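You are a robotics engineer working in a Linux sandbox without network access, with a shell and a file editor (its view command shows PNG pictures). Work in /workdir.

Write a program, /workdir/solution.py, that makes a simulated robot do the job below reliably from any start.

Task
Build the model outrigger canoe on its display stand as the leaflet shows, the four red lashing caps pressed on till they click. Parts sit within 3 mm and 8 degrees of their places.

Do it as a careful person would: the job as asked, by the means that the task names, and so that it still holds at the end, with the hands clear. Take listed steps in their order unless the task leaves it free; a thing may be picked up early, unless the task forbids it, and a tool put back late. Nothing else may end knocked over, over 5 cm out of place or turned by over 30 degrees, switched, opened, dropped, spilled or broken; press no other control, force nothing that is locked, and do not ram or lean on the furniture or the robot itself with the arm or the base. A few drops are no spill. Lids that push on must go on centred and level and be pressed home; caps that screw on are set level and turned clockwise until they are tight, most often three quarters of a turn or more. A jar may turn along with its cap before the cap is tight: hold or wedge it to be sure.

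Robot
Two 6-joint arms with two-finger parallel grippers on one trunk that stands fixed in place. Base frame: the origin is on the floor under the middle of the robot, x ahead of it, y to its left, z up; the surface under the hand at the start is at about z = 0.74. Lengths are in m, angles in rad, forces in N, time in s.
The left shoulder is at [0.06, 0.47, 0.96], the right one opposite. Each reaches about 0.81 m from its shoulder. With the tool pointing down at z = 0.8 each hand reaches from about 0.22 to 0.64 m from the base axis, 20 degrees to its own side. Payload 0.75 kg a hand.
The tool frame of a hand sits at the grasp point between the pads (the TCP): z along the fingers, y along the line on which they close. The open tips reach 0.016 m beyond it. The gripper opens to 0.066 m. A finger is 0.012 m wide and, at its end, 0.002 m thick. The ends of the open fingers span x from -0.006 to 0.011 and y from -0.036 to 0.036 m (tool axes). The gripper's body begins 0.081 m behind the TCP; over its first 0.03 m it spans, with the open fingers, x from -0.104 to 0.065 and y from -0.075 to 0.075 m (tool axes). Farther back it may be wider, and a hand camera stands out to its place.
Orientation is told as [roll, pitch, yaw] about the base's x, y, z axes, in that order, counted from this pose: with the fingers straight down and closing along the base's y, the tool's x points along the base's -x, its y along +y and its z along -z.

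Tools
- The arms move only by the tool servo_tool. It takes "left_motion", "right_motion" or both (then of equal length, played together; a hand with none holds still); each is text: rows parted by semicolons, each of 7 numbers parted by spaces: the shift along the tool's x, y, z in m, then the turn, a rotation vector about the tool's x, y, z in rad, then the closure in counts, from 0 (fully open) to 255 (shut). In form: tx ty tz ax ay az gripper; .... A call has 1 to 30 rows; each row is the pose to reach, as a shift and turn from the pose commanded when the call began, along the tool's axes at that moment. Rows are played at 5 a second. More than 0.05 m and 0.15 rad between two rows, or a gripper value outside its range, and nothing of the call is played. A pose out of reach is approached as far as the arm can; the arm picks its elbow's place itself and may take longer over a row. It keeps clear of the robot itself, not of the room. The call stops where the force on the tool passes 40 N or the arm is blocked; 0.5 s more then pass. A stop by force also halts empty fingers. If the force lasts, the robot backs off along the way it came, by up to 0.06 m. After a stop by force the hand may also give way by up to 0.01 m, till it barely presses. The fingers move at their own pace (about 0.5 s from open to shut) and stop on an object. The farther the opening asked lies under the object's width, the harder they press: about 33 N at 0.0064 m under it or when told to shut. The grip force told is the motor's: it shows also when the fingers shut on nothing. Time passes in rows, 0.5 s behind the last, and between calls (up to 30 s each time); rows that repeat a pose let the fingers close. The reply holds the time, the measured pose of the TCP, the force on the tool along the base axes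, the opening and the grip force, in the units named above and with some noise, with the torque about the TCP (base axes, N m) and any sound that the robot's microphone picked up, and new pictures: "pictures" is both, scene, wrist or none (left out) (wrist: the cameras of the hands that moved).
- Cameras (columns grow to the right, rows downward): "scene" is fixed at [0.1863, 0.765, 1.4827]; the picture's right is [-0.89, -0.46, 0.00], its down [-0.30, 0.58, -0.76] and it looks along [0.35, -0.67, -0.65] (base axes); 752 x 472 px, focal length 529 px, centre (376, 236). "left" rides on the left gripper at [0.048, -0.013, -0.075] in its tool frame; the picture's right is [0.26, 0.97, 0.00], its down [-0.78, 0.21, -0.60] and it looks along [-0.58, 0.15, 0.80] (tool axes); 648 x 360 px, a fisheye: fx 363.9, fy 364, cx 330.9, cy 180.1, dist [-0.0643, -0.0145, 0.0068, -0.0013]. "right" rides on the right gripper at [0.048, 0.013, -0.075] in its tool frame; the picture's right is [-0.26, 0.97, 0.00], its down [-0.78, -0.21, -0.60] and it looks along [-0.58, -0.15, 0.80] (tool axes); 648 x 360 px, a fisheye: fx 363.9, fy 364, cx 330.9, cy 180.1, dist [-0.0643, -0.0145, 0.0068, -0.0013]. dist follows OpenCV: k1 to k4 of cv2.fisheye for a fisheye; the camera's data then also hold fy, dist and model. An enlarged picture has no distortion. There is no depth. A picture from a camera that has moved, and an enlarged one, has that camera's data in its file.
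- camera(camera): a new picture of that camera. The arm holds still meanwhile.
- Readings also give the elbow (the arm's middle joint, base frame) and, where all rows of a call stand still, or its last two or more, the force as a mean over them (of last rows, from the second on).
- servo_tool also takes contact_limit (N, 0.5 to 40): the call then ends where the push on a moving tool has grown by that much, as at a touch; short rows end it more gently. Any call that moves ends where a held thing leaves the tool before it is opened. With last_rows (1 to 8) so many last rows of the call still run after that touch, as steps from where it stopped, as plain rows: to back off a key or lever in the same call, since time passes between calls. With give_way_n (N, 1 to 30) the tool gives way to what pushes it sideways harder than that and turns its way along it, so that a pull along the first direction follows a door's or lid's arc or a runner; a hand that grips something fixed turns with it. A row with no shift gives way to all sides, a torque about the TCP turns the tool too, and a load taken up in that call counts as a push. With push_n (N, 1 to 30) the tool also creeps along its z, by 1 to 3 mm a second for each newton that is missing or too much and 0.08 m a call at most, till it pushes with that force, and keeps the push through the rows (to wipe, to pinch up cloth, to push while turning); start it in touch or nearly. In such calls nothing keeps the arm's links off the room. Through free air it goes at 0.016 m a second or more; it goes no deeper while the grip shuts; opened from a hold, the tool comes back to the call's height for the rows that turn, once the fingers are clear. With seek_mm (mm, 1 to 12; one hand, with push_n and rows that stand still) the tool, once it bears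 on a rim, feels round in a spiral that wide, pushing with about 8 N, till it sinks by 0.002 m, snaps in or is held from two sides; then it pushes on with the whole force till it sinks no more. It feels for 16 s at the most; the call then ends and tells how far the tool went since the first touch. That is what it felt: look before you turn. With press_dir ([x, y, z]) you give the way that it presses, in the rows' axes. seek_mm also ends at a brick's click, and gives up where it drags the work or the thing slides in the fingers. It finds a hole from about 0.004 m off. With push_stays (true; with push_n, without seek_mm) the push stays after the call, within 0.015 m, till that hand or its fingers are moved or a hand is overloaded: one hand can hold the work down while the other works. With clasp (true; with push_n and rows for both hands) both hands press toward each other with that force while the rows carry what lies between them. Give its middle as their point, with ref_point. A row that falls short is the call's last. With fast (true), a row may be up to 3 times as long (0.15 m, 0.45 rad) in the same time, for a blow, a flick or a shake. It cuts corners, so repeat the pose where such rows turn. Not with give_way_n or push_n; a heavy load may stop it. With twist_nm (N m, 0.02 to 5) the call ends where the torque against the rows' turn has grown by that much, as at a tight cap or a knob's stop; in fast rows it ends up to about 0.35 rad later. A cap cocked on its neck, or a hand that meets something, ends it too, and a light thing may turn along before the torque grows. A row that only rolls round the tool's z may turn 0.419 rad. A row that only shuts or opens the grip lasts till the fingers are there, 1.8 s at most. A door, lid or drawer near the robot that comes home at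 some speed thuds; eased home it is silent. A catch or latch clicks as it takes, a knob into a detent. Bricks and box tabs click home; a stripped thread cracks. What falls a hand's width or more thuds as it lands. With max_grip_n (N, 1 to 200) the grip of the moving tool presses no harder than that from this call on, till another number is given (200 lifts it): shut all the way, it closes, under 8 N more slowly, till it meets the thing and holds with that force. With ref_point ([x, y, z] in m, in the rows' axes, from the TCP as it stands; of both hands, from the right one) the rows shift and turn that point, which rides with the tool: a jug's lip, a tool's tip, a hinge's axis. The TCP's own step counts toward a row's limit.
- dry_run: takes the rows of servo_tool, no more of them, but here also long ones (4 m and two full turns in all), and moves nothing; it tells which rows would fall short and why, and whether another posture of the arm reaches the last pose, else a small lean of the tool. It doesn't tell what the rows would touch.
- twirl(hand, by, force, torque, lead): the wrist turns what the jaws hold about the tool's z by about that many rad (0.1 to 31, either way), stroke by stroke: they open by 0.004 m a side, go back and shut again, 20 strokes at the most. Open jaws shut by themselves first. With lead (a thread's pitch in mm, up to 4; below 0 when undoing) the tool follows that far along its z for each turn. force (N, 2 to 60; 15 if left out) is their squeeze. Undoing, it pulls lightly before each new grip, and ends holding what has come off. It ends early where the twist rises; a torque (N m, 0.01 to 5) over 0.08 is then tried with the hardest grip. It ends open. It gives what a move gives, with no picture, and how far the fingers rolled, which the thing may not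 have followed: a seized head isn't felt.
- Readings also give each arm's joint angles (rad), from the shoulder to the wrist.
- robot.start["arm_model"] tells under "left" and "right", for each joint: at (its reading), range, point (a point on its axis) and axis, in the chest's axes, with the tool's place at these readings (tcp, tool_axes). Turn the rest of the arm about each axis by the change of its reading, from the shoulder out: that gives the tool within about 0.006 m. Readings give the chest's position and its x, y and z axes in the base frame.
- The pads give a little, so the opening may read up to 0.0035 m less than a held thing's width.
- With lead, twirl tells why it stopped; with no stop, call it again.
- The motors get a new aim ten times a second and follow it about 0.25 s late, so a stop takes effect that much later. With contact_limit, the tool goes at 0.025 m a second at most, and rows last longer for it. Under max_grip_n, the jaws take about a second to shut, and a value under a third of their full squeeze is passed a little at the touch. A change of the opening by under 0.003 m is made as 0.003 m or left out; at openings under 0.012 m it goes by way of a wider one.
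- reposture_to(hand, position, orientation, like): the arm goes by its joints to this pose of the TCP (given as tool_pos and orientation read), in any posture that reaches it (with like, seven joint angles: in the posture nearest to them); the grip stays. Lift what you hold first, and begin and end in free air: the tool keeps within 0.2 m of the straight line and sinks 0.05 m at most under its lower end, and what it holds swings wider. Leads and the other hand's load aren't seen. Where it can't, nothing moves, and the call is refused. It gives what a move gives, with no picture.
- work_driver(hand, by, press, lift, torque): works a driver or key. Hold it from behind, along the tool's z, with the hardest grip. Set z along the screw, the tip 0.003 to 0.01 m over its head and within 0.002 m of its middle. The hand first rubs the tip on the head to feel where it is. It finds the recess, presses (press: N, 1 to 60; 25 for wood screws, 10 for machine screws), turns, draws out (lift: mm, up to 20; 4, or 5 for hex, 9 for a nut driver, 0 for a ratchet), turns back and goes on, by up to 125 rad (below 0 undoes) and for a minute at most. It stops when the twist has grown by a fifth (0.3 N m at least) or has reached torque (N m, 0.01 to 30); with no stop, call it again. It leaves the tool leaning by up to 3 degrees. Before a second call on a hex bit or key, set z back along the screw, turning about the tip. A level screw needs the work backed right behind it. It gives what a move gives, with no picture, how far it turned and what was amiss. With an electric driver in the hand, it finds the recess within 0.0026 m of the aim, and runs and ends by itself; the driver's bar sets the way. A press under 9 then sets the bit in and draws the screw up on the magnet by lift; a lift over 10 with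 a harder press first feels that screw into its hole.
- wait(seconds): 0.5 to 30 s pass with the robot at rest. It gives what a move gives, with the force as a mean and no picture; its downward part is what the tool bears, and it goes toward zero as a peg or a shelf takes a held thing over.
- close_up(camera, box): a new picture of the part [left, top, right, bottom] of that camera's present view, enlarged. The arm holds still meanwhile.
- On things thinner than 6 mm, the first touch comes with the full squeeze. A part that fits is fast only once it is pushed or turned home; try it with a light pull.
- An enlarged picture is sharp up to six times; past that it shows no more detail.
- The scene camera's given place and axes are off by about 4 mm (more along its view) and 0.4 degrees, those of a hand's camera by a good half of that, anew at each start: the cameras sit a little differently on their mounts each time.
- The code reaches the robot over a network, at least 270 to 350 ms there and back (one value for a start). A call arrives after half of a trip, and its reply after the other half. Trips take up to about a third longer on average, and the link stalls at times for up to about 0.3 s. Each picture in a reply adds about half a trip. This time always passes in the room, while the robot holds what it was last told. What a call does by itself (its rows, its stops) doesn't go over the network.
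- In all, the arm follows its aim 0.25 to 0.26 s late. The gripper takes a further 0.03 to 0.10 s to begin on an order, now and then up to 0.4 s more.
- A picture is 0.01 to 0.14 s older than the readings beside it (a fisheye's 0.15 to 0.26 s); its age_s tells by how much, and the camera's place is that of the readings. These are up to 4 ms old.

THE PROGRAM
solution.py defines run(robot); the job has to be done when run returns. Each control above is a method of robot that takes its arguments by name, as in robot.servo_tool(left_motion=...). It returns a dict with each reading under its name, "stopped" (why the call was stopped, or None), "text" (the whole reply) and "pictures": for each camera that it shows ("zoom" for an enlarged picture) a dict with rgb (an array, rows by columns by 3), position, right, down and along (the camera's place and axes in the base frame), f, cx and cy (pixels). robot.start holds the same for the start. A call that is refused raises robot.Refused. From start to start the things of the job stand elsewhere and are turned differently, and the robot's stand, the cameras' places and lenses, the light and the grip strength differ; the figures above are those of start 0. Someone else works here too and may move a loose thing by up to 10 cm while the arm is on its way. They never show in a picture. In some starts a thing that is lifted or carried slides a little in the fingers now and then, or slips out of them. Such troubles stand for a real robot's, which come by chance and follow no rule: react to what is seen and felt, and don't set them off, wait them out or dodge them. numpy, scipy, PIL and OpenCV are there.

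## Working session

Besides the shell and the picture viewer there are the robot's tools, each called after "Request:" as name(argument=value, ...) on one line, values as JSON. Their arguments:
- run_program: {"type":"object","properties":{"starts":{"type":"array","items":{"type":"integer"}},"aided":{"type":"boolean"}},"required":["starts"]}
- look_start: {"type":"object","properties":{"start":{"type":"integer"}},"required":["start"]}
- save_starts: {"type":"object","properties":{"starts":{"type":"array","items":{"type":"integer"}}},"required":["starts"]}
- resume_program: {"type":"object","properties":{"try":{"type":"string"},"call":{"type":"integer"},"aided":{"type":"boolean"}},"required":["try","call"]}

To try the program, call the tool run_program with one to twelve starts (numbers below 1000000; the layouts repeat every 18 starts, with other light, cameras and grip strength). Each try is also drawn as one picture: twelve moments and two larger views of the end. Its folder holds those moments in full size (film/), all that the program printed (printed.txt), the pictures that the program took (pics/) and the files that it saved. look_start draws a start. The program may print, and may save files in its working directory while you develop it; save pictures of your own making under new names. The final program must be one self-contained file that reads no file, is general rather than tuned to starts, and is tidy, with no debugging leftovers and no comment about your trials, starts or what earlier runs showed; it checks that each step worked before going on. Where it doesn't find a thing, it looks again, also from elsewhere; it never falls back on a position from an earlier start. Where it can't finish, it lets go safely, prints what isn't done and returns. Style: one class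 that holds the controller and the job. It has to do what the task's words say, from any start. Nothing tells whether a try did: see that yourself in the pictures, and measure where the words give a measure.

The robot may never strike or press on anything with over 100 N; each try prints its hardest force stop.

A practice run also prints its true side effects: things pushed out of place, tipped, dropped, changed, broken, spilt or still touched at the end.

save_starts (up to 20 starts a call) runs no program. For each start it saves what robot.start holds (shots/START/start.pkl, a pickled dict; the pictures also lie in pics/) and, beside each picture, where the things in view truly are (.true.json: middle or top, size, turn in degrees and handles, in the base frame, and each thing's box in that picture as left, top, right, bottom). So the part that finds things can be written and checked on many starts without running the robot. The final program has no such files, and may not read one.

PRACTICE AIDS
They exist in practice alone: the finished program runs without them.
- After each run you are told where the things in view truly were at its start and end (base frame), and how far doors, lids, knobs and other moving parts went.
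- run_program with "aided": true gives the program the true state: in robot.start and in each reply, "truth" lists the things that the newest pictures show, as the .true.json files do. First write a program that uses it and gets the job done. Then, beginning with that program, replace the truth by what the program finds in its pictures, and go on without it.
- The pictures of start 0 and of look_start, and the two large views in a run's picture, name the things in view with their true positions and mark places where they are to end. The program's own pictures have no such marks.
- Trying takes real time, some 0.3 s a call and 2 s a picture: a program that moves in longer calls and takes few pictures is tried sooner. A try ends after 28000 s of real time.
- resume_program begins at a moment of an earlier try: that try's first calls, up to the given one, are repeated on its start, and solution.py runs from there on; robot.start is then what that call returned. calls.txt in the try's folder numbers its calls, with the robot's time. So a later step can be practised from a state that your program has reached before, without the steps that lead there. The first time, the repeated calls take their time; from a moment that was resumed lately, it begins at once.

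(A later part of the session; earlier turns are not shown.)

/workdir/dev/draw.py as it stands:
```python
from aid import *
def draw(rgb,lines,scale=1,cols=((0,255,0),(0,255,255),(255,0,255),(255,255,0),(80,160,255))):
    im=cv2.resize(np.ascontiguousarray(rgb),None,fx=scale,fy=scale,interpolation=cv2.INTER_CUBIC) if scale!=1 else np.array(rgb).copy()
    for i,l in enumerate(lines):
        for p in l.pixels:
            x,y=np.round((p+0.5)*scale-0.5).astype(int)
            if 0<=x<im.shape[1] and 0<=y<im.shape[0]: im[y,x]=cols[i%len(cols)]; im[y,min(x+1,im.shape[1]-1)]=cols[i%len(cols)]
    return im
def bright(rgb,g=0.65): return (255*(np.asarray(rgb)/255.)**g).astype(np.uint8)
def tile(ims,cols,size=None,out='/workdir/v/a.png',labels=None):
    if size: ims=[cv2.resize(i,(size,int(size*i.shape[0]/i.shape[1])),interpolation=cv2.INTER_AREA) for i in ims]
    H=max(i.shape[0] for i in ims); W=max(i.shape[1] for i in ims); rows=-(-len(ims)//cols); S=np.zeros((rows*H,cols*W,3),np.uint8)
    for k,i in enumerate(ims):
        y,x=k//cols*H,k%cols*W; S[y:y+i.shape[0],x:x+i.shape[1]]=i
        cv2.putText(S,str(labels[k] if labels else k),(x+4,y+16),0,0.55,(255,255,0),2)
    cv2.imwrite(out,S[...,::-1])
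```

```bash
cd /workdir; cat src/core.py
```

```text
from kit import *

# The shares of an outline that a picture has to bear out.
POOR, FAIR = 0.38, 0.5
WALL = 0.76
WORK_AREA = np.array([[0.21, -0.66], [0.76, 0.66]])
CELLS = np.array([(x, y, TABLE + 0.008) for x in np.arange(0.27, 0.73, 0.025) for y in np.arange(-0.575, 0.58, 0.025)])


class Setback(Exception):
    """A step did not go as planned."""


class Core:
    def __init__(self, robot):
        self.robot, self.reading = robot, robot.start
        self.covariance, self.things, self.arms, self.nodes = np.zeros((0, 0)), [], {}, []
        self.random, self.steps, self.clicks = np.random.default_rng(0), leaflet(), 0
        for hand in HANDS:
            arm = self.arms[hand] = Record(
                hand=hand, base=self.node(None, frame(p=SHOULDER[hand]), spread([5, 5, 2], 0.006)),
                offset=np.zeros(6), offset_at=self.reserve(np.diag([0.02, 0.012, 0.015, 0.05, 0.04, 0.03]) ** 2),
                wobble=np.zeros(6), wobble_at=self.reserve(np.diag(WOBBLE) ** 2),
                aim=None, closure=0, lag=LAG.copy(), seen_from=self.joints(hand), load=None, grasp=None, held_at=0)
            mount = inverse(self.read_tool(hand)) @ camera_frame(robot.start["pictures"][hand])
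            arm.camera = self.camera(hand, arm, mount, spread([1.8, 1.8, 2.8], 0.004))
        for name in KIT:
            self.add(name)
        self.searched = np.zeros(len(CELLS))

    def call(self, control, **arguments):
        """Works one of the robot's controls, and counts the clicks that are heard meanwhile."""
        try:
            reply = getattr(self.robot, control)(**arguments)
        except self.robot.Refused as refusal:
            raise Setback("%s was refused: %s" % (control, refusal))
        self.clicks += str(reply.get("heard")).count("snap")
        return reply

    # -------------------------------------------------------------- where things are
    # One Kalman filter holds the errors of the arms and cameras and the pose of every thing.

    def reserve(self, covariance):
        first = len(self.covariance)
        self.covariance = np.pad(self.covariance, (0, 6))
        self.covariance[first:, first:] = covariance
        return slice(first, first + 6)

    def node(self, parent, T, covariance, **fields):
        self.nodes.append(Record(parent=parent, T=T, at=self.reserve(covariance), **fields))
        return self.nodes[-1]

    def camera(self, name, parent, T, covariance):
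        picture = self.robot.start["pictures"][name]
        return self.node(parent, T, covariance, name=name, table=None, size=np.array(np.shape(picture["rgb"])[1::-1]),
                         focal=np.array([picture["f"], picture["fy"]]),
                         centre=np.array([picture["cx"], picture["cy"]]), dist=picture["dist"])

    def add(self, name):
        self.things.append(self.node(None, np.eye(4), np.zeros((6, 6)), kind=name, form=KINDS[name].form,
                                     found=False, fallen=False, blocked=False, seen_at=None, step=None))
        return self.things[-1]

    def the(self, name):
        return next(thing for thing in self.things if thing.kind == name)

    def read_tool(self, hand):
        R = Rotation.from_euler("xyz", self.reading[hand + "_orientation"]).as_matrix() @ DOWN
        return frame(R, self.reading[hand + "_tool_pos"])

    def joints(self, hand):
        return joints_for(hand, self.read_tool(hand))

    def frames(self, hand, q):
        """Where the joints and the tool truly are when the joints read q."""
        arm = self.arms[hand]
        return arm.base.T @ frame(p=-SHOULDER[hand]) @ links(hand, q + arm.offset + arm.wobble)

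    def solve(self, hand, T):
        """What the joints read when the tool truly is at T."""
        arm = self.arms[hand]
        return joints_for(hand, shifted(inverse(arm.base.T) @ T, SHOULDER[hand])) - arm.offset - arm.wobble

    def tool(self, hand):
        return self.frames(hand, self.joints(hand))[-1]

    def opening(self, hand):
        return self.reading[hand + "_grip_width"]

    def pose(self, node):
        """The pose in the base frame of an arm's tool, a camera or a thing."""
        if node is None:
            return np.eye(4)
        return self.tool(node.hand) if hasattr(node, "hand") else self.pose(node.parent) @ node.T

    def middle(self, thing):
        return apply(self.pose(thing), thing.form.centre)

    def sensitivity(self, node):
        """The node's twist, in its own frame, per change of the filter's state."""
        J = np.zeros((6, len(self.covariance)))
        if hasattr(node, "hand"):
            J[:, node.offset_at] = J[:, node.wobble_at] = jacobian(node.hand, self.joints(node.hand) + node.offset)
            J[:, node.base.at] = adjoint(inverse(self.pose(node)) @ node.base.T)
        elif node is not None:
            J = adjoint(inverse(node.T)) @ self.sensitivity(node.parent)
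            if node.at:
                J[:, node.at] += np.eye(6)
        return J

    def nudge(self, change):
        for arm in self.arms.values():
            arm.offset, arm.wobble = arm.offset + change[arm.offset_at], arm.wobble + change[arm.wobble_at]
        for node in self.nodes:
            node.T = node.T @ twist(change[node.at])

    def remember(self):
        keys = "T", "parent", "found", "offset", "wobble"
        return [(node, {key: vars(node)[key] for key in keys if key in vars(node)}) for node in (*self.nodes, *self.arms.values())], self.covariance.copy()

    def restore(self, memory):
        for node, values in memory[0]:
            vars(node).update(values)
        self.covariance = memory[1].copy()

    def loosen(self, thing, shift, turn, about=None):
        """Adds doubt about a thing's pose: in mm and rad along the base axes, or the axes of the frame about."""
        A = adjoint(inverse(self.pose(thing)) @ (frame(p=self.middle(thing)) if about is None else about))
        self.covariance[thing.at, thing.at] += A @ spread(shift, turn) @ A.T

    def put(self, thing, parent, T):
        """Sets a thing's pose on its parent, forgetting what was known of it."""
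        thing.parent, thing.T, thing.found = parent, T, True
        self.covariance[thing.at] = self.covariance[:, thing.at] = 0

    def attach(self, thing, parent):
        """Lets a thing ride on another parent from now on."""
        T = inverse(self.pose(parent)) @ self.pose(thing)
        F = np.eye(len(self.covariance))
        F[thing.at] = self.sensitivity(thing) - adjoint(inverse(T)) @ self.sensitivity(parent)
        thing.parent, thing.T, self.covariance = parent, T, F @ self.covariance @ F.T

    def assume(self, thing, W, shift, turn, host=None):
        """Takes it that a thing is at W, within these mm and rad along the base axes."""
        T = self.pose(thing)
        about = frame(p=self.middle(thing))
        back = inverse(about)
        J = adjoint(back @ T) @ self.sensitivity(thing) - adjoint(back @ self.pose(host)) @ self.sensitivity(host)
        miss, K = untwist(back @ W @ inverse(T) @ about), self.covariance @ J.T
        weights = np.linalg.inv(J @ K + spread(shift, turn))
        self.nudge(K @ weights @ miss)
        self.covariance = self.covariance - K @ weights @ K.T

    def age(self, arm):
        """The part of the joints' errors that depends on the posture changes as the arm moves."""
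        q = self.joints(arm.hand)
        keep, arm.seen_from = math.exp(-0.01 - norm(q - arm.seen_from) / 1.5), q
        arm.wobble = arm.wobble * keep
        self.covariance[arm.wobble_at] *= keep
        self.covariance[:, arm.wobble_at] *= keep
        self.covariance[arm.wobble_at, arm.wobble_at] += np.diag(WOBBLE) ** 2 * (1 - keep**2)

    # -------------------------------------------------------------- seeing

    def photograph(self, camera, points, margin=0.008):
        """An enlarged picture around these points."""
        for arm in self.arms.values():
            self.age(arm)
        local = apply(inverse(self.pose(camera)), np.atleast_2d(points))
        off = np.minimum(np.arccos(unit(local)[:, 2]), 1.1)
        pixels = unit(local[:, :2]) * (off * np.polyval([*camera.dist[::-1], 1], off**2))[:, None] * camera.focal + camera.centre
        middle = np.clip((pixels.min(0) + pixels.max(0)) / 2, 12, camera.size - 12)
        half = np.clip(np.abs(pixels - middle).max() + margin * camera.focal.max() / norm(local, axis=1).min(), 36, 250)
        middle[0] = np.clip(middle[0], half, camera.size[0] - half)
        halves = np.minimum(half, np.minimum(middle, camera.size - middle))
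        reply = self.call("close_up", camera=camera.name, box=[int(round(x)) for x in (*(middle - halves), *(middle + halves))])
        view = make_view(reply["pictures"]["zoom"])
        view.camera, view.table = camera, camera.table
        return view

    def fingers(self, arm):
        """The two fingers, as things that ride on the arm."""
        return [Record(kind=None, form=form, parent=arm, T=frame(p=Y * side * self.opening(arm.hand) / 2), at=None) for side, form in FINGERS.items()]

    def bodies(self, eye):
        """All that can stand in the way of a camera: the thing, its shape, its pose and a margin."""
        found = [(thing, thing.form, self.pose(thing), 0.0) for thing in self.things if thing.found and getattr(thing.parent, "found", True)]
        for hand, arm in self.arms.items():
            frames = self.frames(hand, self.joints(hand))
            found += [("finger", finger.form, frames[-1] @ finger.T, 0.8 * MM) for finger in self.fingers(arm)]
            if eye is not arm.camera:
                found += [("arm", BODY[hand], frames[-1], 0.0), *[("arm", form, frames[i], 0.0) for i, form in LIMBS.items()]]
        return found

    def covers(self, view):
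        """The bodies in the view, with their poses in the camera's frame."""
        back = inverse(self.pose(view.camera))
        corner = math.atan(norm(np.maximum(np.abs(view.centre), np.abs(view.size - view.centre))) / view.f)
        found = [(thing, form, back @ T, grow) for thing, form, T, grow in self.bodies(view.camera)]
        return [item for item, p in zip(found, [apply(T, form.centre) for _, form, T, _ in found])
                if norm(p) < item[1].radius or math.acos(p[2] / norm(p)) < corner + math.asin(item[1].radius / norm(p))]

    def expose(self, view, ignored=()):
        """Readies a view for a search: its free pixels are those that no known body but the ignored ones fills."""
        view.back = inverse(self.pose(view.camera))
        view.free = open_pixels(view, [(form, T, grow) for thing, form, T, grow in self.covers(view) if not any(thing is t for t in ignored)])
        return view

    def outlines(self, view, things, count=300):
        back, covers = inverse(self.pose(view.camera)), self.covers(view)
        lines = []
        for thing in things:
            T = back @ self.pose(thing)
            way = unit(apply(T, thing.form.centre))
            near = [(form, W, grow) for other, form, W, grow in covers if other is not thing and (thing.kind or other != "finger")
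                    and norm(np.cross(apply(W, form.centre), way)) < form.radius + 1.5 * thing.form.radius]
            lines.append(outline(view, thing.form, T, near, count))
            lines[-1].T = T
        return lines

    def seen_sensitivity(self, view, things, lines):
        camera = self.sensitivity(view.camera)
        return np.vstack([adjoint(line.T) @ self.sensitivity(thing) - camera for thing, line in zip(things, lines)])

    def align(self, view, things):
        """Lays the things' outlines on the view's edges and updates the filter.

        Gives the share of each thing's outline that is matched, or NaN for one that is out of sight.
        """
        total, size = np.zeros(len(self.covariance)), 6 * len(things)
        blocks = [slice(i, i + 6) for i in range(0, size, 6)]
        for share in (1, 0.08):
            lines = self.outlines(view, things, 150)
            if sum(len(line.points) for line in lines) < 15:
                return np.full(len(things), np.nan)
            J = self.seen_sensitivity(view, things, lines)
            S = J @ self.covariance @ J.T
            motion = np.concatenate([pixel_motion(view, line.points) @ np.eye(size)[block] for line, block in zip(lines, blocks)])
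            change = hunt(view, *[np.concatenate([vars(line)[key] for line in lines]) for key in ("pixels", "normals")], motion, S * share)
            if not change.any():
                break
            step = self.covariance @ J.T @ np.linalg.solve(S + 1e-12 * np.eye(size), change)
            self.nudge(step)
            total += step
        for reach, width in ((9, 4), (5, 2.2), (4, 1.4)):
            lines = self.outlines(view, things)
            J = self.seen_sensitivity(view, things, lines)
            S, change, found = J @ self.covariance @ J.T, np.zeros(size), []
            for thing, line, block in zip(things, lines, blocks):
                A = adjoint(line.T @ frame(p=thing.form.centre))
                doubt = 0.12 if thing.kind else 0.3
                depth = np.r_[apply(line.T, thing.form.centre), 0, 0, 0] * doubt * MM / thing.form.radius
                S[block, block] += A @ spread(doubt, doubt * MM / thing.form.levers) @ A.T + np.outer(depth, depth)
                if len(line.points) > 9:
                    rows = np.einsum("ni,nij->nj", line.normals, pixel_motion(view, line.points))
                    found.append((block, rows, emphasis(line.normals), crossings(view, line.pixels, line.normals, reach), 0.25 * MM * view.f / line.points[:, 2]))
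            for _ in range(3):
                information, pull, scores = np.zeros((size, size)), np.zeros(size), np.full(len(things), np.nan)
                for block, rows, shares, (offsets, strengths), blur in found:
                    offset, trust = nearest_crossing(offsets, strengths, rows @ change[block], np.hypot(width, 0.7 * blur)[:, None])
                    weighted = rows.T * trust / (4 + 4 * blur**2)
                    information[block, block], pull[block] = weighted @ rows, weighted @ offset
                    scores[block.start // 6] = trust @ shares
                gain = np.linalg.inv(np.eye(size) + information @ S)
                weights = gain @ (pull + information @ J @ total)
                change = S @ weights - J @ total
            step = self.covariance @ J.T @ weights - total
            self.nudge(step)
            total += step
        K = self.covariance @ J.T
        self.covariance = self.covariance - K @ gain @ information @ K.T
        self.covariance = (self.covariance + self.covariance.T) / 2
        return scores

    def match(self, view, things):
        """Aligns the things, leaving out those that the view does not bear out."""
        memory, scores, kept = self.remember(), np.full(len(things), np.nan), np.arange(len(things))
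        while len(kept):
            scores[kept] = self.align(view, [things[i] for i in kept])
            if not (scores[kept] < POOR).any():
                break
            self.restore(memory)
            kept = kept[scores[kept] >= POOR]
        return scores

    # -------------------------------------------------------------- keeping clear

    def rides_on(self, thing, carrier):
        return thing is carrier or getattr(thing, "parent", None) is not None and self.rides_on(thing.parent, carrier)

    def cloud(self, without=()):
        """Points on all the things that are neither held nor among or upon those in without."""
        return np.concatenate([np.zeros((0, 3))] + [
            apply(self.pose(thing), thing.form.skin) for thing in self.things
            if thing.found and not any(self.rides_on(thing, carrier) for carrier in (*without, *self.arms.values()))])

    def arm_cloud(self, hand, q, opening, load=None):
        """Points on an arm and on its load (a shape and its pose in the hand)."""
        frames = self.frames(hand, q)
        return np.concatenate([apply(frames[-1], gripper_points(hand, opening)), apply(frames[2], LIMBS[2].skin[::12]),
                               *([apply(frames[-1] @ load[1], load[0].skin)] if load else [])])

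    def load(self, hand):
        held = self.arms[hand].load
        return held and (held.form, held.T)

    def obstacles(self, hand, without=()):
        other = OTHER[hand]
        held = self.arms[other].load
        load = None if any(held is thing for thing in without) else self.load(other)
        return np.concatenate([self.cloud(without), self.arm_cloud(other, self.joints(other), self.opening(other), load)])

    def clearance(self, hand, q, points, opening, load=None, furniture=True):
        """The gap between the arm with its load and the points or the furniture."""
        frames = self.frames(hand, q)
        tool = frames[-1]
        local = (points - tool[:3, 3]) @ tool[:3, :3]
        gap = gripper_gap(hand, local, opening)
        if furniture:
            gap = min(gap, tip_height(tool, opening) + 6 * MM - TABLE, headroom(tool, BODY[hand].corners) - 4 * MM)
        elbow, way = frames[2][:3, 3], frames[2][:3, 2]
        high = points[points[:, 2] > min(frames[4][2, 3], elbow[2]) - 0.08] - elbow
        if len(high):
            gap = min(gap, norm(high - np.clip(high @ way, 0, FOREARM)[:, None] * way, axis=1).min() - 0.038)
        if load:
            form, T = load
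            local = apply(inverse(T), local)
            local = local[((local > form.corners.min(0) - 0.03) & (local < form.corners.max(0) + 0.03)).all(1)]
            if len(local):
                gap = min(gap, (form.hull[:, :3] @ local.T + form.hull[:, 3:]).max(0).min())
            if furniture:
                gap = min(gap, headroom(tool @ T, form.corners), WALL - apply(tool @ T, form.corners)[:, 0].max())
        return gap

    def route(self, hand, goal, opening):
        """Joint waypoints from where the arm is to the goal, clear of everything."""
        start, points, load = self.joints(hand), self.obstacles(hand), self.load(hand)
        ends = [(q, self.clearance(hand, q, points, opening, load)) for q in (start, goal)]
        sweep, known = load[0].radius if load else 0, {}

        def length(a, b):
            return norm((a - b) * [0.6, 0.6, 0.45, 0.25 + sweep, 0.25 + sweep, 0.12 + sweep])

        def free(a, b, margin):
            key = a.tobytes(), b.tobytes(), margin
            if key not in known:
                path = [a, *legs(a, b)]
                samples = np.concatenate([np.linspace(p, q, int(length(p, q) / 0.015) + 2) for p, q in zip(path, path[1:])])
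                known[key] = all(
                    self.clearance(hand, q, points, opening, load) > min(margin, *[gap - 1.5 * MM + 0.1 * length(q, end) for end, gap in ends])
                    for q in self.random.permutation(samples))
            return known[key]

        def exits(q):
            T = self.frames(hand, q)[-1]
            inward = unit((SHOULDER[hand] - T[:3, 3]) * [1, 1, 0])
            ways = [Z * 0.04, -T[:3, 2] * 0.06, Z * 0.1, -T[:3, 2] * 0.13, Z * 0.1 + inward * 0.04, Z * 0.2 + inward * 0.1]
            return [q] + [p for p in (self.solve(hand, shifted(T, way)) for way in ways) if leeway(p) > -0.03]

        scatter = self.random.normal(size=(40, 6)) * [0.3, 0.35, 0.3, 0.2, 0.3, 0.3] * np.linspace(0.4, 1.4, 40)[:, None]
        middles = [[]] + [[q] for q in (start + goal) / 2 + scatter - [0, 0.3, 0, 0, 0, 0] if leeway(q) > 0]
        paths = [[start, a, *middle, b, goal] for a, b, middle in itertools.product(exits(start), exits(goal), middles)]
        paths.sort(key=lambda path: sum(map(length, path, path[1:])) + 0.1 * len(path))
        for margin in (20 * MM, 8 * MM):
            for path in paths:
                if all(free(a, b, margin) for a, b in zip([path[0], path[-2], *path[1:-2]], [path[1], path[-1], *path[2:-1]])):
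                    return [b for a, b in zip(path, path[1:]) if b is not a]
        self.note("ROUTE", start, goal, [gap for _, gap in ends], len(exits(start)), len(exits(goal)))
        raise Setback("no free way for the %s hand" % hand)

    # -------------------------------------------------------------- moving

    def lag(self, arm, q, way):
        """How far the joints stay off their aims after turning this way; a joint that is to rest gets the middle."""
        lag = arm.lag * self.lag_scale(q)
        return lag.mean(0) + (lag[1] - lag[0]) / 2 * np.clip(way / 1.2e-3, -1, 1)

    @staticmethod
    def lag_scale(q):
        scale = np.ones((2, 6))
        scale[0, 1] = max(0.3, (UPPER_ARM[0] * math.cos(q[1]) + UPPER_ARM[2] * math.sin(q[1]) + FOREARM * math.sin(q[1] + q[2])) / 0.5)
        return scale

    def send(self, hand, aims, **options):
        """Plays these aims for the tool, one a row; a stop is a setback."""
        arm, rows = self.arms[hand], []
        for aim in aims:
            last = rows[-1] if rows else arm.aim
            count = int(max(norm(aim[:3, 3] - last[:3, 3]) / 0.048, angle(aim, last) / 0.145)) + 1
            rows += [between(last, aim, i / count) for i in range(1, count + 1)]
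        for first in range(0, len(rows), 30):
            back, part = inverse(arm.aim), rows[first:first + 30]
            text = "; ".join(" ".join("%.6f" % x for x in untwist(back @ row)) + " %d" % arm.closure for row in part)
            self.reading = self.call("servo_tool", **{hand + "_motion": text}, **options)
            arm.aim = part[-1]
            if self.reading["stopped"] or any("out of reach" in key for key in self.reading):
                arm.aim = self.read_tool(hand)
                raise Setback("the %s hand was stopped: %s" % (hand, self.reading["stopped"] or "out of reach"))

    def play(self, hand, path, speed=0.2, learn=True, **options):
        """Runs the arm through joint waypoints, aiming ahead of each joint by its lag."""
        arm, start, aims = self.arms[hand], self.joints(hand), []
        path = [q for a, b in zip([start, *path], path) for q in legs(a, b)]
        for a, b in zip([start, *path], path):
            way, stretched = b - a, min(a[2], b[2]) < STRETCHED
            count = int(norm(way * [0.6, 0.5, 0.4, 0.2, 0.2, 0.2]) / (0.2 * speed)) + 1
            way[1:3] += stretched * 0.9e-3 * np.sign(way[1] + way[2])
            aims += [q - self.lag(arm, q, way) for q in np.linspace(a, b, count + 1)[0 if stretched or count > 1 and not aims else 1:]]
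        aims = np.clip(aims, JOINT_RANGE[0] - 0.06, JOINT_RANGE[1] + 0.025)
        self.send(hand, [tool_at(hand, q) for q in aims], **options)
        if learn and len(path) == 1:
            way = path[-1] - start
            self.learn(arm, aims[-1], way * ((np.abs(way) > 5e-3) & (np.abs(way) < 0.15)), 0.15)

    def learn(self, arm, aim, way, gain):
        """Updates the lag of the joints that have just turned toward their aims."""
        q = self.joints(arm.hand)
        behind = (q - aim) / self.lag_scale(q)
        for joint in np.nonzero(way)[0]:
            at = int(way[joint] > 0), joint
            arm.lag[at] += gain * np.clip(behind[at] - arm.lag[at], -0.009, 0.009)

    def inch(self, hand, way, gain=0.3):
        """Turns some joints a little, and leaves all aims where friction holds the joints best."""
        arm, q = self.arms[hand], self.joints(hand)
        aim = q + way - self.lag(arm, q, np.sign(way))
        self.send(hand, [tool_at(hand, p) for p in (aim, aim, q + way - self.lag(arm, q, 0 * way))])
        self.learn(arm, aim, way, gain)

    def travel(self, hand, T, opening=None, speed=0.25):
        """Goes to T around all that is in the way, setting the fingers to the opening meanwhile."""
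        goal = self.solve(hand, T)
        if leeway(goal) < -0.04:
            raise Setback("out of the %s hand's reach" % hand)
        path = self.route(hand, goal, max(opening or 0, self.opening(hand)))
        if opening is not None:
            self.arms[hand].closure = int(np.interp(opening, *CLOSURES))
        self.play(hand, path, speed)

    def slide(self, hand, T, speed=0.06, **options):
        """Moves the tool to T on a straight line."""
        start = self.tool(hand)
        count = int(max(norm(T[:3, 3] - start[:3, 3]) / 0.035, angle(T, start) / 0.2)) + 1
        self.play(hand, [self.solve(hand, between(start, T, i / count)) for i in range(1, count + 1)], speed, **options)

    def grip(self, hand, opening, **options):
        arm = self.arms[hand]
        arm.closure = int(np.interp(opening, *CLOSURES))
        self.send(hand, [arm.aim] * 2, **options)

    def anchor(self, hand, q):
        """Goes to q by the joints, which also makes the arm's aim known."""
        aim = tool_at(hand, q)
        orientation = Rotation.from_matrix(aim[:3, :3] @ DOWN).as_euler("xyz")
        self.reading = self.call("reposture_to", hand=hand, position=aim[:3, 3].tolist(), orientation=orientation.tolist())
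        self.arms[hand].aim = aim
```

```bash
cd /workdir; cat src/kit.py src/seek.py; cat dev/exp6.py
```

```text
from body import *

# ------------------------------------------------------------------ the kit


def site(point, closing, up, width, most=120, turns=1):
    """The grasps at a point of a part: the pads close along closing, and the tool leans from -up about that line."""
    grasps = []
    for lean, flip, turn in itertools.product(np.radians(np.arange(-most, most + 1, 12)), (1, -1), range(turns)):
        spin = rotation(up * np.pi * turn / turns)
        y, z = spin @ unit(np.array(closing)) * flip, spin @ rotation(unit(np.array(closing)) * lean) @ -up
        R = np.c_[np.cross(y, z), y, z]
        grasps.append(Record(T=frame(R, np.array(point) * MM - R @ PAD), point=np.array(point) * MM, width=width * MM))
    return grasps


def edgewise(point, closing, width):
    """The grasps on the edges of a flat part, which are the only ones while it lies on a face."""
    return [grasp for side in (-1, 1) for grasp in site(point, closing, side * Y, width, 60)]


def rest(form, weight_at, down):
    """The pose on a table, with its weight over the origin, of a shape that lies on the face its weight bears on along down."""
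    faces = ConvexHull(form.corners).equations
    heights = -faces[:, :3] @ weight_at - faces[:, 3]
    face = np.argmax(faces[:, :3] @ down / heights)
    R = swing(faces[face, :3], -Z)
    return frame(R, Z * heights[face] - R @ weight_at)


def kind(form, turns, weight_at, downs, *sites):
    """A kind of part: its shape, the turns about z that leave it alike, its centre of mass, how it can lie and its grasps."""
    grasps = [grasp for grasps in sites for grasp in grasps
              if min(gripper_gap(hand, apply(inverse(grasp.T), form.skin), grasp.width + 6 * MM) for hand in HANDS) > 0]
    turns, weight_at = np.array([placed(yaw=2 * np.pi * i / turns) for i in range(turns)]), np.array(weight_at) * MM
    return Record(form=form, turns=turns, weight_at=weight_at, grasps=grasps, rests=[rest(form, weight_at, down) for down in downs],
                  gaps={}, tools=np.array([turns @ grasp.T for grasp in grasps]), widths=np.array([[grasp.width] for grasp in grasps]))


def sail_sites(top, heights):
    widths = np.interp([*heights, 37], [15, top], [10.8, 5.6])
    return [site((0, 0, z), Y, Z, width) for z, width in zip(heights, widths)] + [site((0, 0, 37), Y, Z, widths[-1], 120, 4)]


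KINDS = {
    "stand": kind(stand_shape(), 1, (0, 0, 7), [-Z], *[site((s * x, y, 24), Y, Z, width, 48) for s in (-1, 1) for x, y, width in ((50, -61, 37), (60, 55, 56.4))]),
    "float": kind(float_shape(), 2, (0, 0, 11), [-Z, Y], *[site((x, 0, 9), Y, Z, 20.6, 72) for x in (0, 24)]),
    "hull": kind(hull_shape(), 2, (0, 0, 20), [-Z, Y], *[site((x, 0, 25), Y, Z, 45.5, 60) for x in (0, 23)]),
    "seat": kind(seat_shape(), 2, (0, 0, 12), [-Z, X, Z], *[site((0, y, 14), X, Z, 14, 180) for y in (0, 20.5)], site((0, 0, 16.5), Y, Z, 51.8, 180)),
    "boom": kind(boom_shape(), 2, (0, 0, 4.5), [-Z, X, unit(Z + X * 0.9)], *[site((0, y, 6), X, Z, 14.2, 180) for y in (0, 28, 52)]),
    "cap": kind(cap_shape(), 24, (0, 0, 8), [-Z, Z, X], site((0, 0, 10), Y, Z, 15.6, 180)),
    "platform": kind(platform_shape(), 2, (0, 0, 4), [-Z, unit(Z + Y * 0.4)], *[site((x, 0, 6), Y, Z, 46, 72) for x in (0, 20, 60)]),
    "tiki": kind(tiki_shape(), 1, (0, 0, 24), [-Z, X, Y, -X, -Y], site((0, 0, 35), Y, Z, 21.6, 96, 8), site((0, 0, 9), Y, Z, 20.2, 120, 2)),
    "drum": kind(drum_shape(), 24, (0, 0, 16), [-Z, Z, X], site((0, 0, 19), Y, Z, 24.4, 180)),
    "prow": kind(prow_shape(), 1, (-20, 0, 9), [Y, -Y], *[site((x, 0, z), Y, Z, 11.6) for x, z in ((-6, 8), (-28, 12), (-52, 22))],
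                 edgewise((-24, 0, 10.5), (0.27, 0, 0.96), 13.5), edgewise((-42, 0, 16), (0.45, 0, 0.89), 11.5)),
    "stern": kind(stern_shape(), 1, (15, 0, 26), [Y, -Y], *[site((x, 0, z), Y, Z, 11.6) for x, z in ((8, 14), (20, 36), (26, 62))],
                  edgewise((21, 0, 38), (0.96, 0, -0.27), 17)),
    "paddle": kind(paddle_shape(), 2, (0, 0, 70), [Y], site((0, 0, 88), Y, Z, 4.2), site((0, 0, 50), Y, Z, 6.4, 120, 4)),
    "large_sail": kind(large_sail_shape(), 1, (25, 0, 125), [Y, -Y], *sail_sites(230, (75, 125, 195))),
    "small_sail": kind(small_sail_shape(), 1, (17, 0, 100), [Y, -Y], *sail_sites(170, (72, 102, 137))),
    "paddle_rack": kind(paddle_rack_shape(), 2, (0, 0, 2), [-Z]),
    "post_rack": kind(post_rack_shape(), 2, (0, 0, 2), [-Z]),
    "sail_rack": kind(sail_rack_shape(), 2, (0, 0, 2), [-Z]),
    "rail": kind(rail_shape(), 2, (0, 0, 2), [-Z]),
}


# The flat tops that a part may lie on: half their length, half their width and their height.
TOPS = {"stand": np.array([150, 87.5, 12]) * MM, "rail": np.array([4.7, 61.2, 4.4]) * MM,
        **{name: KINDS[name].form.corners.max(0) for name in KINDS if name.endswith("rack")}}
# The parts that come in racks: the rack, how far from its middle the slots are, how high the part's origin is and how it leans.
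SLOTS = {"large_sail": ("sail_rack", 66, 4, 0.05), "small_sail": ("sail_rack", 66, 4, 0.05), "paddle": ("paddle_rack", 40.3, 4, 0),
         "stern": ("post_rack", 75, 19.3, 0.035), "prow": ("post_rack", 75, 19.3, -0.06)}
# The order in which things are looked for: large ones first, so that they can't be taken for small ones.
KIT = ("stand", "hull", "float", "post_rack", "sail_rack", "paddle_rack", "large_sail", "small_sail", "stern", "paddle", "paddle", "platform",
       "boom", "boom", "rail", "prow", "drum", "tiki", "seat", "seat", "seat", "cap", "cap", "cap", "cap")


def leaflet():
    """The steps in the leaflet's order.

    Each has a part's place on the stand (mm), how deep the part goes in, and its joints: the step that holds it there
    and the point of the part that first engages.
    """
    steps = []

    def step(name, place, depth, *joints):
        steps.append(Record(kind=name, T=placed(*place), depth=depth * MM, thing=None, done=False,
                            hosts=[host for host, _ in joints], points=np.array([point for _, point in joints]) * MM))
        return steps[-1]

    keel, foot = 21.3, (0, 0, 0)
    deck = keel + 39.6
    stand = step("stand", (0, 0, 0), 0)
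    outrigger = step("float", (0, -61.2, keel), 12, (stand, (-50, 0, 0)), (stand, (50, 0, 0)))
    hull = step("hull", (0, 55.6, keel), 12, (stand, (-60, 0, 0)), (stand, (60, 0, 0)))
    for x in (46, 0, -46):
        step("seat", (x, 55.6, deck - 13.2), 13.2, (hull, foot))
    booms = [step("boom", (x, -2.8, deck), 19.4, (hull, (0, 58, 0)), (outrigger, (0, -58, 0))) for x in (85, -85)]
    for host, x in itertools.product((hull, outrigger), (85, -85)):
        step("cap", (x, host.T[1, 3] / MM, deck + 9.5), 9.9, (host, foot))
    platform = step("platform", (0, -2.8, deck + 9.8), 9.2, (booms[0], (85, 0, 0)), (booms[1], (-85, 0, 0)))
    step("tiki", (-36, -2.8, deck + 18.8), 10, (platform, foot))
    step("drum", (36, -2.8, deck + 18.8), 10, (platform, foot))
    step("prow", (-178, 55.6, deck), 15.2, (hull, (0, 0, -15.2)))
    step("stern", (178, 55.6, deck), 15.2, (hull, (0, 0, -15.2)))
    for x in (128.3, -128.3):
        step("paddle", (x, -5.3, 14), 16.3, (stand, foot))
    step("large_sail", (-128, 55.6, deck - 14), 14, (hull, foot))
    step("small_sail", (128, 55.6, deck - 14), 14, (hull, foot))
    return steps
from hands import *

LOOKOUTS = ((0.31, 0.07, -0.15), (0.44, 0.2, -0.5), (0.48, 0.46, -0.15), (0.3, 0.36, -0.15))


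class Seek(Hands):
    # -------------------------------------------------------------- finding things

    def overview(self, hand):
        """A wide picture of what the hand's camera sees in front of the fingers; it also tells the table's colour."""
        camera = self.arms[hand].camera
        view = self.expose(self.photograph(camera, apply(self.pose(camera), unit(np.array([0, -0.25, 1]))), 0.57))
        pixels = np.argwhere(view.free[::8, ::8])[:, ::-1] * 8
        spots = self.rays_to(view, pixels, TABLE)[:, :2]
        x, y = pixels[((spots > WORK_AREA[0] + 0.1) & (spots < WORK_AREA[1] - 0.08)).all(1)].T
        if len(x) > 100:
            camera.table = view.table = np.median(view.image[y, x], 0)
        return view

    def rays_to(self, view, pixels, heights):
        """Where the rays through these pixels come down to these heights."""
        eye = self.pose(view.camera)
        rays = np.c_[(pixels - view.centre) / view.f, np.ones(len(pixels))] @ eye[:3, :3].T
        return eye[:3, 3] + rays * ((heights - eye[2, 3]) / np.minimum(rays[:, 2], -1e-3))[:, None]

    def on_table(self, view, name, rests, count=6000):
        """The poses in which the view may show a part that lies in one of these ways, and their likeness."""
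        form, pixels, points = KINDS[name].form, [], []
        for tone in np.unique(form.tones[form.tones > 0]):
            found = np.argwhere((tone_maps(view)[tone] > 0.8) & view.free)[:, ::-1]
            spots = self.rays_to(view, found, TABLE)[:, :2]
            found, number = found[((spots > WORK_AREA[0]) & (spots < WORK_AREA[1])).all(1)], int(count * np.mean(form.tones == tone))
            if len(found) > 30:
                pixels += list(self.random.choice(found, number))
                points += list(self.random.choice(form.skin[form.tones == tone], number))
        if len(pixels) < count / 8:
            return []
        turning, count = len(KINDS[name].turns) <= 2 or len(rests) > 1, len(pixels)
        poses = np.array(rests)[self.random.integers(len(rests), size=count)]
        poses[:, :3] = Rotation.from_rotvec(self.random.uniform(0, 2 * np.pi * turning, (count, 1)) * Z).as_matrix() @ poses[:, :3]
        points = np.einsum("nij,nj->ni", poses[:, :3, :3], points) + poses[:, :3, 3]
        ground = self.ground(self.rays_to(view, np.array(pixels), TABLE + 0.015 + points[:, 2]) - points)
        poses[:, :3, 3] += self.rays_to(view, np.array(pixels), ground + points[:, 2]) - points
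        step = 0.22 * form.radius / MM + 2
        poses, _ = best_poses([view], form, poses, [step, step, 0], [0, 0, 0.35 * turning], form.centre)
        return list(zip(*best_poses([view], form, poses, [3, 3, 5], [0.05, 0.05, 0.03], form.centre, 12)))

    def in_rack(self, view, name):
        """The same for a part that stands in its rack."""
        rack, apart, height, lean = SLOTS[name]
        if not self.the(rack).found:
            return []
        poses = np.array([self.pose(self.the(rack)) @ placed(x, 0, height) @ turn @ frame(rotation(Y * lean))
                          for x in (-apart, apart) for turn in KINDS[rack].turns[:2 // len(KINDS[name].turns)]])
        self.expose(view, [thing for thing in self.things if thing.kind.endswith("rack")])
        return list(zip(*best_poses([view], KINDS[name].form, poses, 2.5, 0.05, 0 * Z)))

    def confirm(self, camera, thing, T, racked):
        """Checks in an enlarged picture that the thing is at T (camera frame), and enters it there if so."""
        view = self.photograph(camera, apply(self.pose(camera) @ T, thing.form.corners))
        before, results = self.remember(), [(0.66 if thing.kind.endswith("rack") else 0.58, self.remember())]
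        for settled in (True, False)[:1 + (thing.fallen or thing.kind in ("platform", "prow"))]:
            self.put(thing, camera, T)
            middle = self.middle(thing)
            self.loosen(thing, [1, 1, 7], [0.06, 0.06, 0.03], frame(swing(Z, unit(middle - self.pose(camera)[:3, 3])), middle))
            self.attach(thing, None)
            if settled and racked:
                rack, apart, height, _ = SLOTS[thing.kind]
                slots = [apply(self.pose(self.the(rack)), np.array([x, 0, height]) * MM) for x in (-apart, apart)]
                self.assume(thing, frame(thing.T[:3, :3], min(slots, key=lambda slot: norm(slot - thing.T[:3, 3]))), 1.5, 1, self.the(rack))
            elif settled:
                self.assume(thing, self.resting(thing), [99, 99, 0.4], [0.004, 0.004, 9])
            results.append((np.nan_to_num(self.align(view, [thing])[0]) - 0.03 * (not settled), self.remember()))
            self.restore(before)
        self.restore(max(results, key=lambda result: result[0])[1])
        self.note("confirm", thing.kind, [round(r[0], 2) for r in results[1:]], thing.found and (self.middle(thing) * 1e3).round())
        return thing.found

    def scan(self, hand):
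        """Looks from where the hand is: forgets the loose things that aren't at their places, and finds those that are missing."""
        view = self.overview(hand)
        known = [thing for thing in self.things if thing.found and thing.parent is None and inside(view, apply(view.back, self.middle(thing)))]
        self.note("known", self.match(view, known[:5]))
        for thing in known:
            if KINDS[thing.kind].grasps and thing.step is None:
                beneath = [other for other in known if other is thing or not KINDS[other.kind].grasps]
                like = best_poses([self.expose(view, beneath)], thing.form, self.pose(thing)[None], 1.5, 0.02, thing.form.centre, 1)[1][0]
                if like[2] > 0.7 and merit(like) < 0.5:
                    self.forget(thing)
                if merit(like) < 0.6 and like[2] >= 0.7: self.note("  weak", thing.kind, like)
        cells = apply(view.back, CELLS)
        x, y = np.clip(project(view, cells), 0, view.size - 1).astype(int).T
        room = cv2.distanceTransform(self.expose(view).free.astype(np.uint8), cv2.DIST_L2, 3)[y, x] * cells[:, 2] / view.f
        self.searched += (np.clip(room / 0.025, 0, 1) * np.minimum(0.3 / norm(cells, axis=1), 1)) ** 2
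        for name in dict.fromkeys(thing.kind for thing in self.things if not thing.found):
            spec, missing = KINDS[name], [thing for thing in self.things if thing.kind == name and not thing.found]
            fallen = any(thing.fallen for thing in missing)
            options = [(T, like, True) for T, like in self.in_rack(view, name)] if name in SLOTS else []
            if fallen or name == "prow" or name not in SLOTS:
                self.expose(view, [thing for thing in self.things if thing.kind in TOPS and (fallen or name in ("prow", "platform"))])
                options += [(T, like, False) for T, like in self.on_table(view, name, spec.rests if fallen or name == "prow" else spec.rests[:1])]
            options, tried = [(view.back @ T, like, racked) for T, like, racked in options], []
            for T, like, racked in sorted(options, key=lambda option: -merit(option[1])):
                middle = apply(T, spec.form.centre)
                if missing and merit(like) > 0.6 and like[1] > 0.5 and like[2] > 0.7 and all(
                        norm(np.cross(middle, ray)) > 0.009 + 0.2 * spec.form.radius for ray in tried):
                    tried.append(unit(middle))
                    self.note("  try", name, like)
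                    if self.confirm(view.camera, missing[0], T, racked):
                        missing.pop(0)

    def search(self, wanted, near=None, views=20):
        """Looks from place to place, first near a point and where it has looked least, till the wanted things are found."""
        interest = 0.03 + (0 if near is None else np.exp(-0.5 * (norm((CELLS - near)[:, :2], axis=1) / 0.08) ** 2))
        around = norm(CELLS[:, None] - CELLS, axis=2) < 0.07
        for _ in range(views):
            if all(thing.found for thing in wanted):
                return
            weights = interest * 0.1**self.searched * np.clip(cKDTree(self.cloud()[:, :2]).query(CELLS[:, :2])[0] / 0.02, 0.3, 1)
            patch = np.nonzero(around[np.argmax(around @ weights)])[0]
            points = CELLS[patch[np.argsort(-weights[patch])[:8]]]
            self.searched[patch] += 0.4
            nearer = HANDS[int(points[:, 1].mean() < 0)]
            hand = OTHER[nearer] if self.arms[nearer].load else nearer
            self.retire(OTHER[hand])
            if self.peer(hand, points, (0.28, 0.42), across=[X * 0.6, Y * 0.6]):
                self.note("search", (points.mean(0) * 1e3).round())
                self.scan(hand)

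    def find_again(self, thing):
        """Looks for a thing that has been moved or has fallen, first around the place where it last was."""
        self.searched[:] = 0
        self.search([thing], thing.seen_at, 7)
        if not thing.found:
            thing.fallen, self.searched[:] = True, 0
            self.search([thing], thing.seen_at)
        if not thing.found:
            raise Setback("found no %s" % thing.kind)

    def calibrate(self):
        """Learns the errors of each arm from views of the large parts and of its fingers."""
        large = [thing for thing in self.things[:3] if thing.found]
        points = np.array([self.middle(thing) + Z * 0.03 for thing in large])
        for hand, arm in self.arms.items():
            ray = 0 * X
            for opening in (WIDEST, 0.03, 0.01):
                if self.peer(hand, points, (0.24, 0.33), across=[ray], opening=opening):
                    ray, fingers = unit(points.mean(0) - self.pose(arm.camera)[:3, 3]), self.fingers(arm)
                    self.note("cal", self.look(arm.camera, large),
                    self.look(arm.camera, fingers, [apply(self.pose(finger), PAD) for finger in fingers], 0.02))
            self.retire(hand)

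    def survey(self):
        for hand in HANDS:
            self.anchor(hand, self.solve(hand, frame(DOWN, [*self.tool(hand)[:2, 3], 1.08])))
        for hand in HANDS:
            self.retire(hand)
        for hand in HANDS:
            for x, y, yaw in LOOKOUTS:
                self.travel(hand, frame(rotation(Z * yaw * SIDE[hand]) @ DOWN, [x, y * SIDE[hand], 1.07]))
                self.scan(hand)
            self.retire(hand)
        self.search(self.things[:3])
        self.calibrate()
        for _ in range(2):
            self.search([thing for thing in self.things if thing.kind != "rail"], views=10)
            for rack in {rack for rack, *_ in SLOTS.values()} - {SLOTS[thing.kind][0] for thing in self.things if thing.found and thing.kind in SLOTS}:
                self.forget(self.the(rack))
        spots = self.cloud()[:, :2]
        self.table = spots[:, 0].min(), 0.68, spots[:, 1].min(), spots[:, 1].max()
        self.front = max(self.table[0] + 0.06, 0.385)
from devkit import *
from job import *
import traceback
class Exp(Dev,Job):
    def note(b,*a): b.say(*a)
    def overview(b,hand):
        v=super().overview(hand); cv2.imwrite('o/w%04d.jpg'%b.robot.n,bright(v.rgb)[...,::-1],[1,88]); return v
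    def survey(b):
        super().survey(); pickle.dump([(t.kind,b.pose(t),t.found) for t in b.things],open('layout.pkl','wb')); b.say('MISSING',[t.kind for t in b.things if not t.found])
def run(robot):
    if robot.start['t']<1: b=Exp(Tap(robot)); b.begin(); go=b.build
    else: b=resume(Exp,robot,*open('/workdir/dev/resume.txt').read().split()); go=b.carry_on
    try: go()
    except Exception as e: b.say(traceback.format_exc()); print('FAILED',repr(e))
    try: b.finish()
    except Exception as e: b.say(traceback.format_exc())
```

```bash
cd /workdir/runs; for s in 18 19 20 22 23 28 29 30; do echo "=== $s: $(wc -l < 037_start$s/log.txt) lines"; grep -n -E "SETBACK|ROUTE|park" 037_start$s/log.txt | cut -c1-150 | head -24; done
```

```text
=== 18: 350 lines
=== 19: 381 lines
149:[197 419s] ROUTE [0.636 0.612 1.715 0.891 0.68  1.39 ] [ 0.276 -0.587  2.072 -0.035  1.665  1.783] [np.float64(0.0034945705931036727), 0.03] 7 6
150:[197 419s] SETBACK no free way for the left hand
152:[197 419s] ROUTE [0.636 0.612 1.715 0.891 0.68  1.39 ] [ 0.276 -0.587  2.072 -0.035  1.665  1.783] [np.float64(0.0034945705931036727), 0.03] 7 6
153:[197 419s] SETBACK no free way for the left hand
155:[197 419s] ROUTE [0.636 0.612 1.715 0.891 0.68  1.39 ] [ 0.276 -0.587  2.072 -0.035  1.665  1.783] [np.float64(0.0034945705931036727), 0.03] 7 6
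156:[197 419s] SETBACK no free way for the left hand
158:[197 419s] ROUTE [0.636 0.612 1.715 0.891 0.68  1.39 ] [ 0.276 -0.587  2.072 -0.035  1.665  1.783] [np.float64(0.0034945705931036727), 0.03] 7 6
159:[197 419s] SETBACK no free way for the left hand
230:[321 647s] SETBACK the seat is not where it was
316:[392 779s] SETBACK the seat is not where it was
327:[407 802s] SETBACK the left hand was stopped: stopped in row 6 (left hand): the force on the tool passed its limit at 40 N (the readings are from 
331:[411 812s] SETBACK the seat is not where it was
341:[418 828s] SETBACK the seat is not where it was
349:[425 844s] SETBACK the seat is not where it was
358:[430 848s] SETBACK no way to take the seat
=== 20: 614 lines
67:[69 127s] SETBACK the left hand was stopped: stopped in row 5 (left hand): the force on the tool passed its limit at 41 N (the readings are from af
111:[140 299s] SETBACK the left hand was stopped: stopped in row 17 (left hand): the force on the tool passed its limit at 48 N (the readings are from
114:[143 308s] SETBACK the left hand was stopped: out of reach
205:[253 569s] SETBACK the left hand was stopped: stopped in row 5 (left hand): the held thing left the tool; the commanded pose is now the measured o
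244:[324 667s] SETBACK the float did not go in
428:[712 1289s] SETBACK the boom did not go in
463:[782 1381s] SETBACK the boom did not go in
503:[867 1494s] SETBACK the cap did not go in
535:[940 1606s] SETBACK the cap did not go in
569:[1017 1720s] SETBACK the right hand was stopped: stopped in row 3 (right hand): the force on the tool passed its limit at 40 N (the readings are f
577:[1047 1774s] SETBACK the right hand slid off its cap
585:[1076 1823s] SETBACK the right hand slid off its cap
593:[1109 1868s] SETBACK the right hand slid off its cap
=== 22: 386 lines
156:[184 282s] park cap
164:[199 308s] park cap
172:[216 336s] park boom
204:[277 453s] SETBACK the seat is not where it was
347:[589 1039s] SETBACK the cap did not go in
349:[589 1039s] SETBACK no place to put the cap down
351:[589 1039s] SETBACK no place to put the cap down
353:[589 1039s] SETBACK no place to put the cap down
355:[589 1039s] SETBACK no place to put the cap down
357:[589 1039s] SETBACK no place to put the cap down
359:[589 1039s] SETBACK no place to put the cap down
=== 23: 193 lines
130:[152 341s] SETBACK the stand is not where it was dragged
158:[192 405s] park cap
166:[207 450s] SETBACK the left hand was stopped: stopped in row 4 (left hand): the force on the tool passed its limit at 40 N (the readings are from 
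167:[207 450s] SETBACK no place to put the cap down
168:[207 450s] SETBACK no place to put the cap down
169:[207 450s] SETBACK no place to put the cap down
170:[207 450s] SETBACK no place to put the cap down
171:[207 450s] SETBACK no place to put the cap down
172:[207 450s] SETBACK no place to put the cap down
=== 28: 472 lines
101:[107 167s] park cap
114:[130 220s] SETBACK the left hand was stopped: stopped in row 6 (left hand): the held thing left the tool; the commanded pose is now the measured o
=== 29: 411 lines
124:[160 316s] SETBACK the stand is not where it was
379:[674 1181s] SETBACK the cap did not go in
381:[674 1181s] SETBACK no way to take the cap to its place
383:[674 1181s] SETBACK no way to take the cap to its place
385:[674 1181s] SETBACK no way to take the cap to its place
387:[674 1181s] SETBACK no way to take the cap to its place
389:[674 1181s] SETBACK no way to take the cap to its place
391:[674 1181s] SETBACK no way to take the cap to its place
=== 30: 577 lines
146:[210 432s] park seat
291:[493 887s] SETBACK the cap did not go in
359:[601 1055s] SETBACK the cap did not go in
```

```bash
cd /workdir; cat dev/devkit.py; grep -n "sharp" src/sight.py src/forms.py | head
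```

```text
"""development wrappers: logging, overlays, snapshots"""
from draw import *
import os,copy
class Dev:
    tag=''; keep=False
    def begin(s): s.views=[]; s.t0=time.time(); os.makedirs('o',exist_ok=True)
    def say(s,*a): print('[%d %.0fs]'%(s.robot.n,s.reading['t']),*a,file=open('log.txt','a'))
    def align(s,view,things,*a,**k):
        sc=super().align(view,things,*a,**k); n=s.robot.n
        im=draw(bright(view.rgb),s.outlines(view,things,700)); cv2.putText(im,'%d %s %s'%(n,view.camera.name,' '.join('%s%.2f'%((t.kind or 'f')[:3],x) for t,x in zip(things,sc))),(5,im.shape[0]-8),0,0.7,(255,255,0),2)
        cv2.imwrite('o/%04d.jpg'%n,im[...,::-1],[1,88])
        if s.keep:
            arm=view.camera.parent
            pickle.dump(dict(pic=s.robot.last['pictures']['zoom'],Tc=s.pose(view.camera),cam=view.camera.name,mount=view.camera.T,w={h:s.opening(h) for h in HANDS},tools={h:s.tool(h) for h in HANDS},q={h:s.joints(h) for h in HANDS},
                things=[(t.kind,s.pose(t),getattr(t.parent,'hand',None)) for t in s.things if t.found],tag=s.tag),open('o/%04d.pkl'%n,'wb'))
        return sc
    def send(s,hand,aims,**k):
        q0=s.joints(hand); a0=joints_for(hand,s.arms[hand].aim)
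        try: super().send(hand,aims,**k)
        finally: pickle.dump(dict(n=s.robot.n,hand=hand,q0=q0,a0=a0,aims=[joints_for(hand,a) for a in aims[-3:]],count=len(aims),q=s.joints(hand),F=s.reading[hand+'_contact_force'],T=s.reading[hand+'_ft_torque']),open('moves.pkl','ab'))
    def snap(s,name):
        d={k:v for k,v in vars(s).items() if k not in('robot','views')}; d['reading']={k:v for k,v in s.reading.items() if k!='pictures'}
        forms={id(v.form):k for k,v in KINDS.items()}
        class P(pickle.Pickler):
            def persistent_id(p,o): return forms.get(id(o))
        P(open('snap_%s_%d.pkl'%(name,s.robot.n),'wb')).dump(d)
    def unsnap(s,path):
        class U(pickle.Unpickler):
            def persistent_load(p,k): return KINDS[k].form
        vars(s).update(U(open(path,'rb')).load()); s.robot.n=int(path.split('_')[-1][:-4]); s.begin()
def sheet(run,ids,cols=4,size=480,out='/workdir/v/a.png'):
    import glob
    d=glob.glob('/workdir/runs/%s*'%run)[0]; fs=sorted(glob.glob(d+'/o/*.jpg'))
    fs=[f for f in fs if (ids[0]<=int(f[-8:-4])<=ids[1] if isinstance(ids,tuple) else int(f[-8:-4]) in ids)]
    tile([cv2.imread(f)[...,::-1] for f in fs],cols,size,out,['']*len(fs))
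def resume(cls,robot,run,name):
    import glob
    b=cls.__new__(cls); b.robot=Tap(robot); b.unsnap(glob.glob('/workdir/runs/%s*/snap_%s_*.pkl'%(run,name))[-1]); return b
if __name__=='__main__': sheet(sys.argv[1],eval(sys.argv[2]),*map(int,sys.argv[3:]))
src/sight.py:68:    edge = np.nonzero(rim | (one > 0.05) & (two > 0.05) & form.sharp)[0]
src/forms.py:122:    return Record(edges=edges, sharp=(edges[:, 2] * edges[:, 3]).sum(1) < 0.85, cuts=np.reshape(cuts, (-1, 3, 2)) * MM,
```

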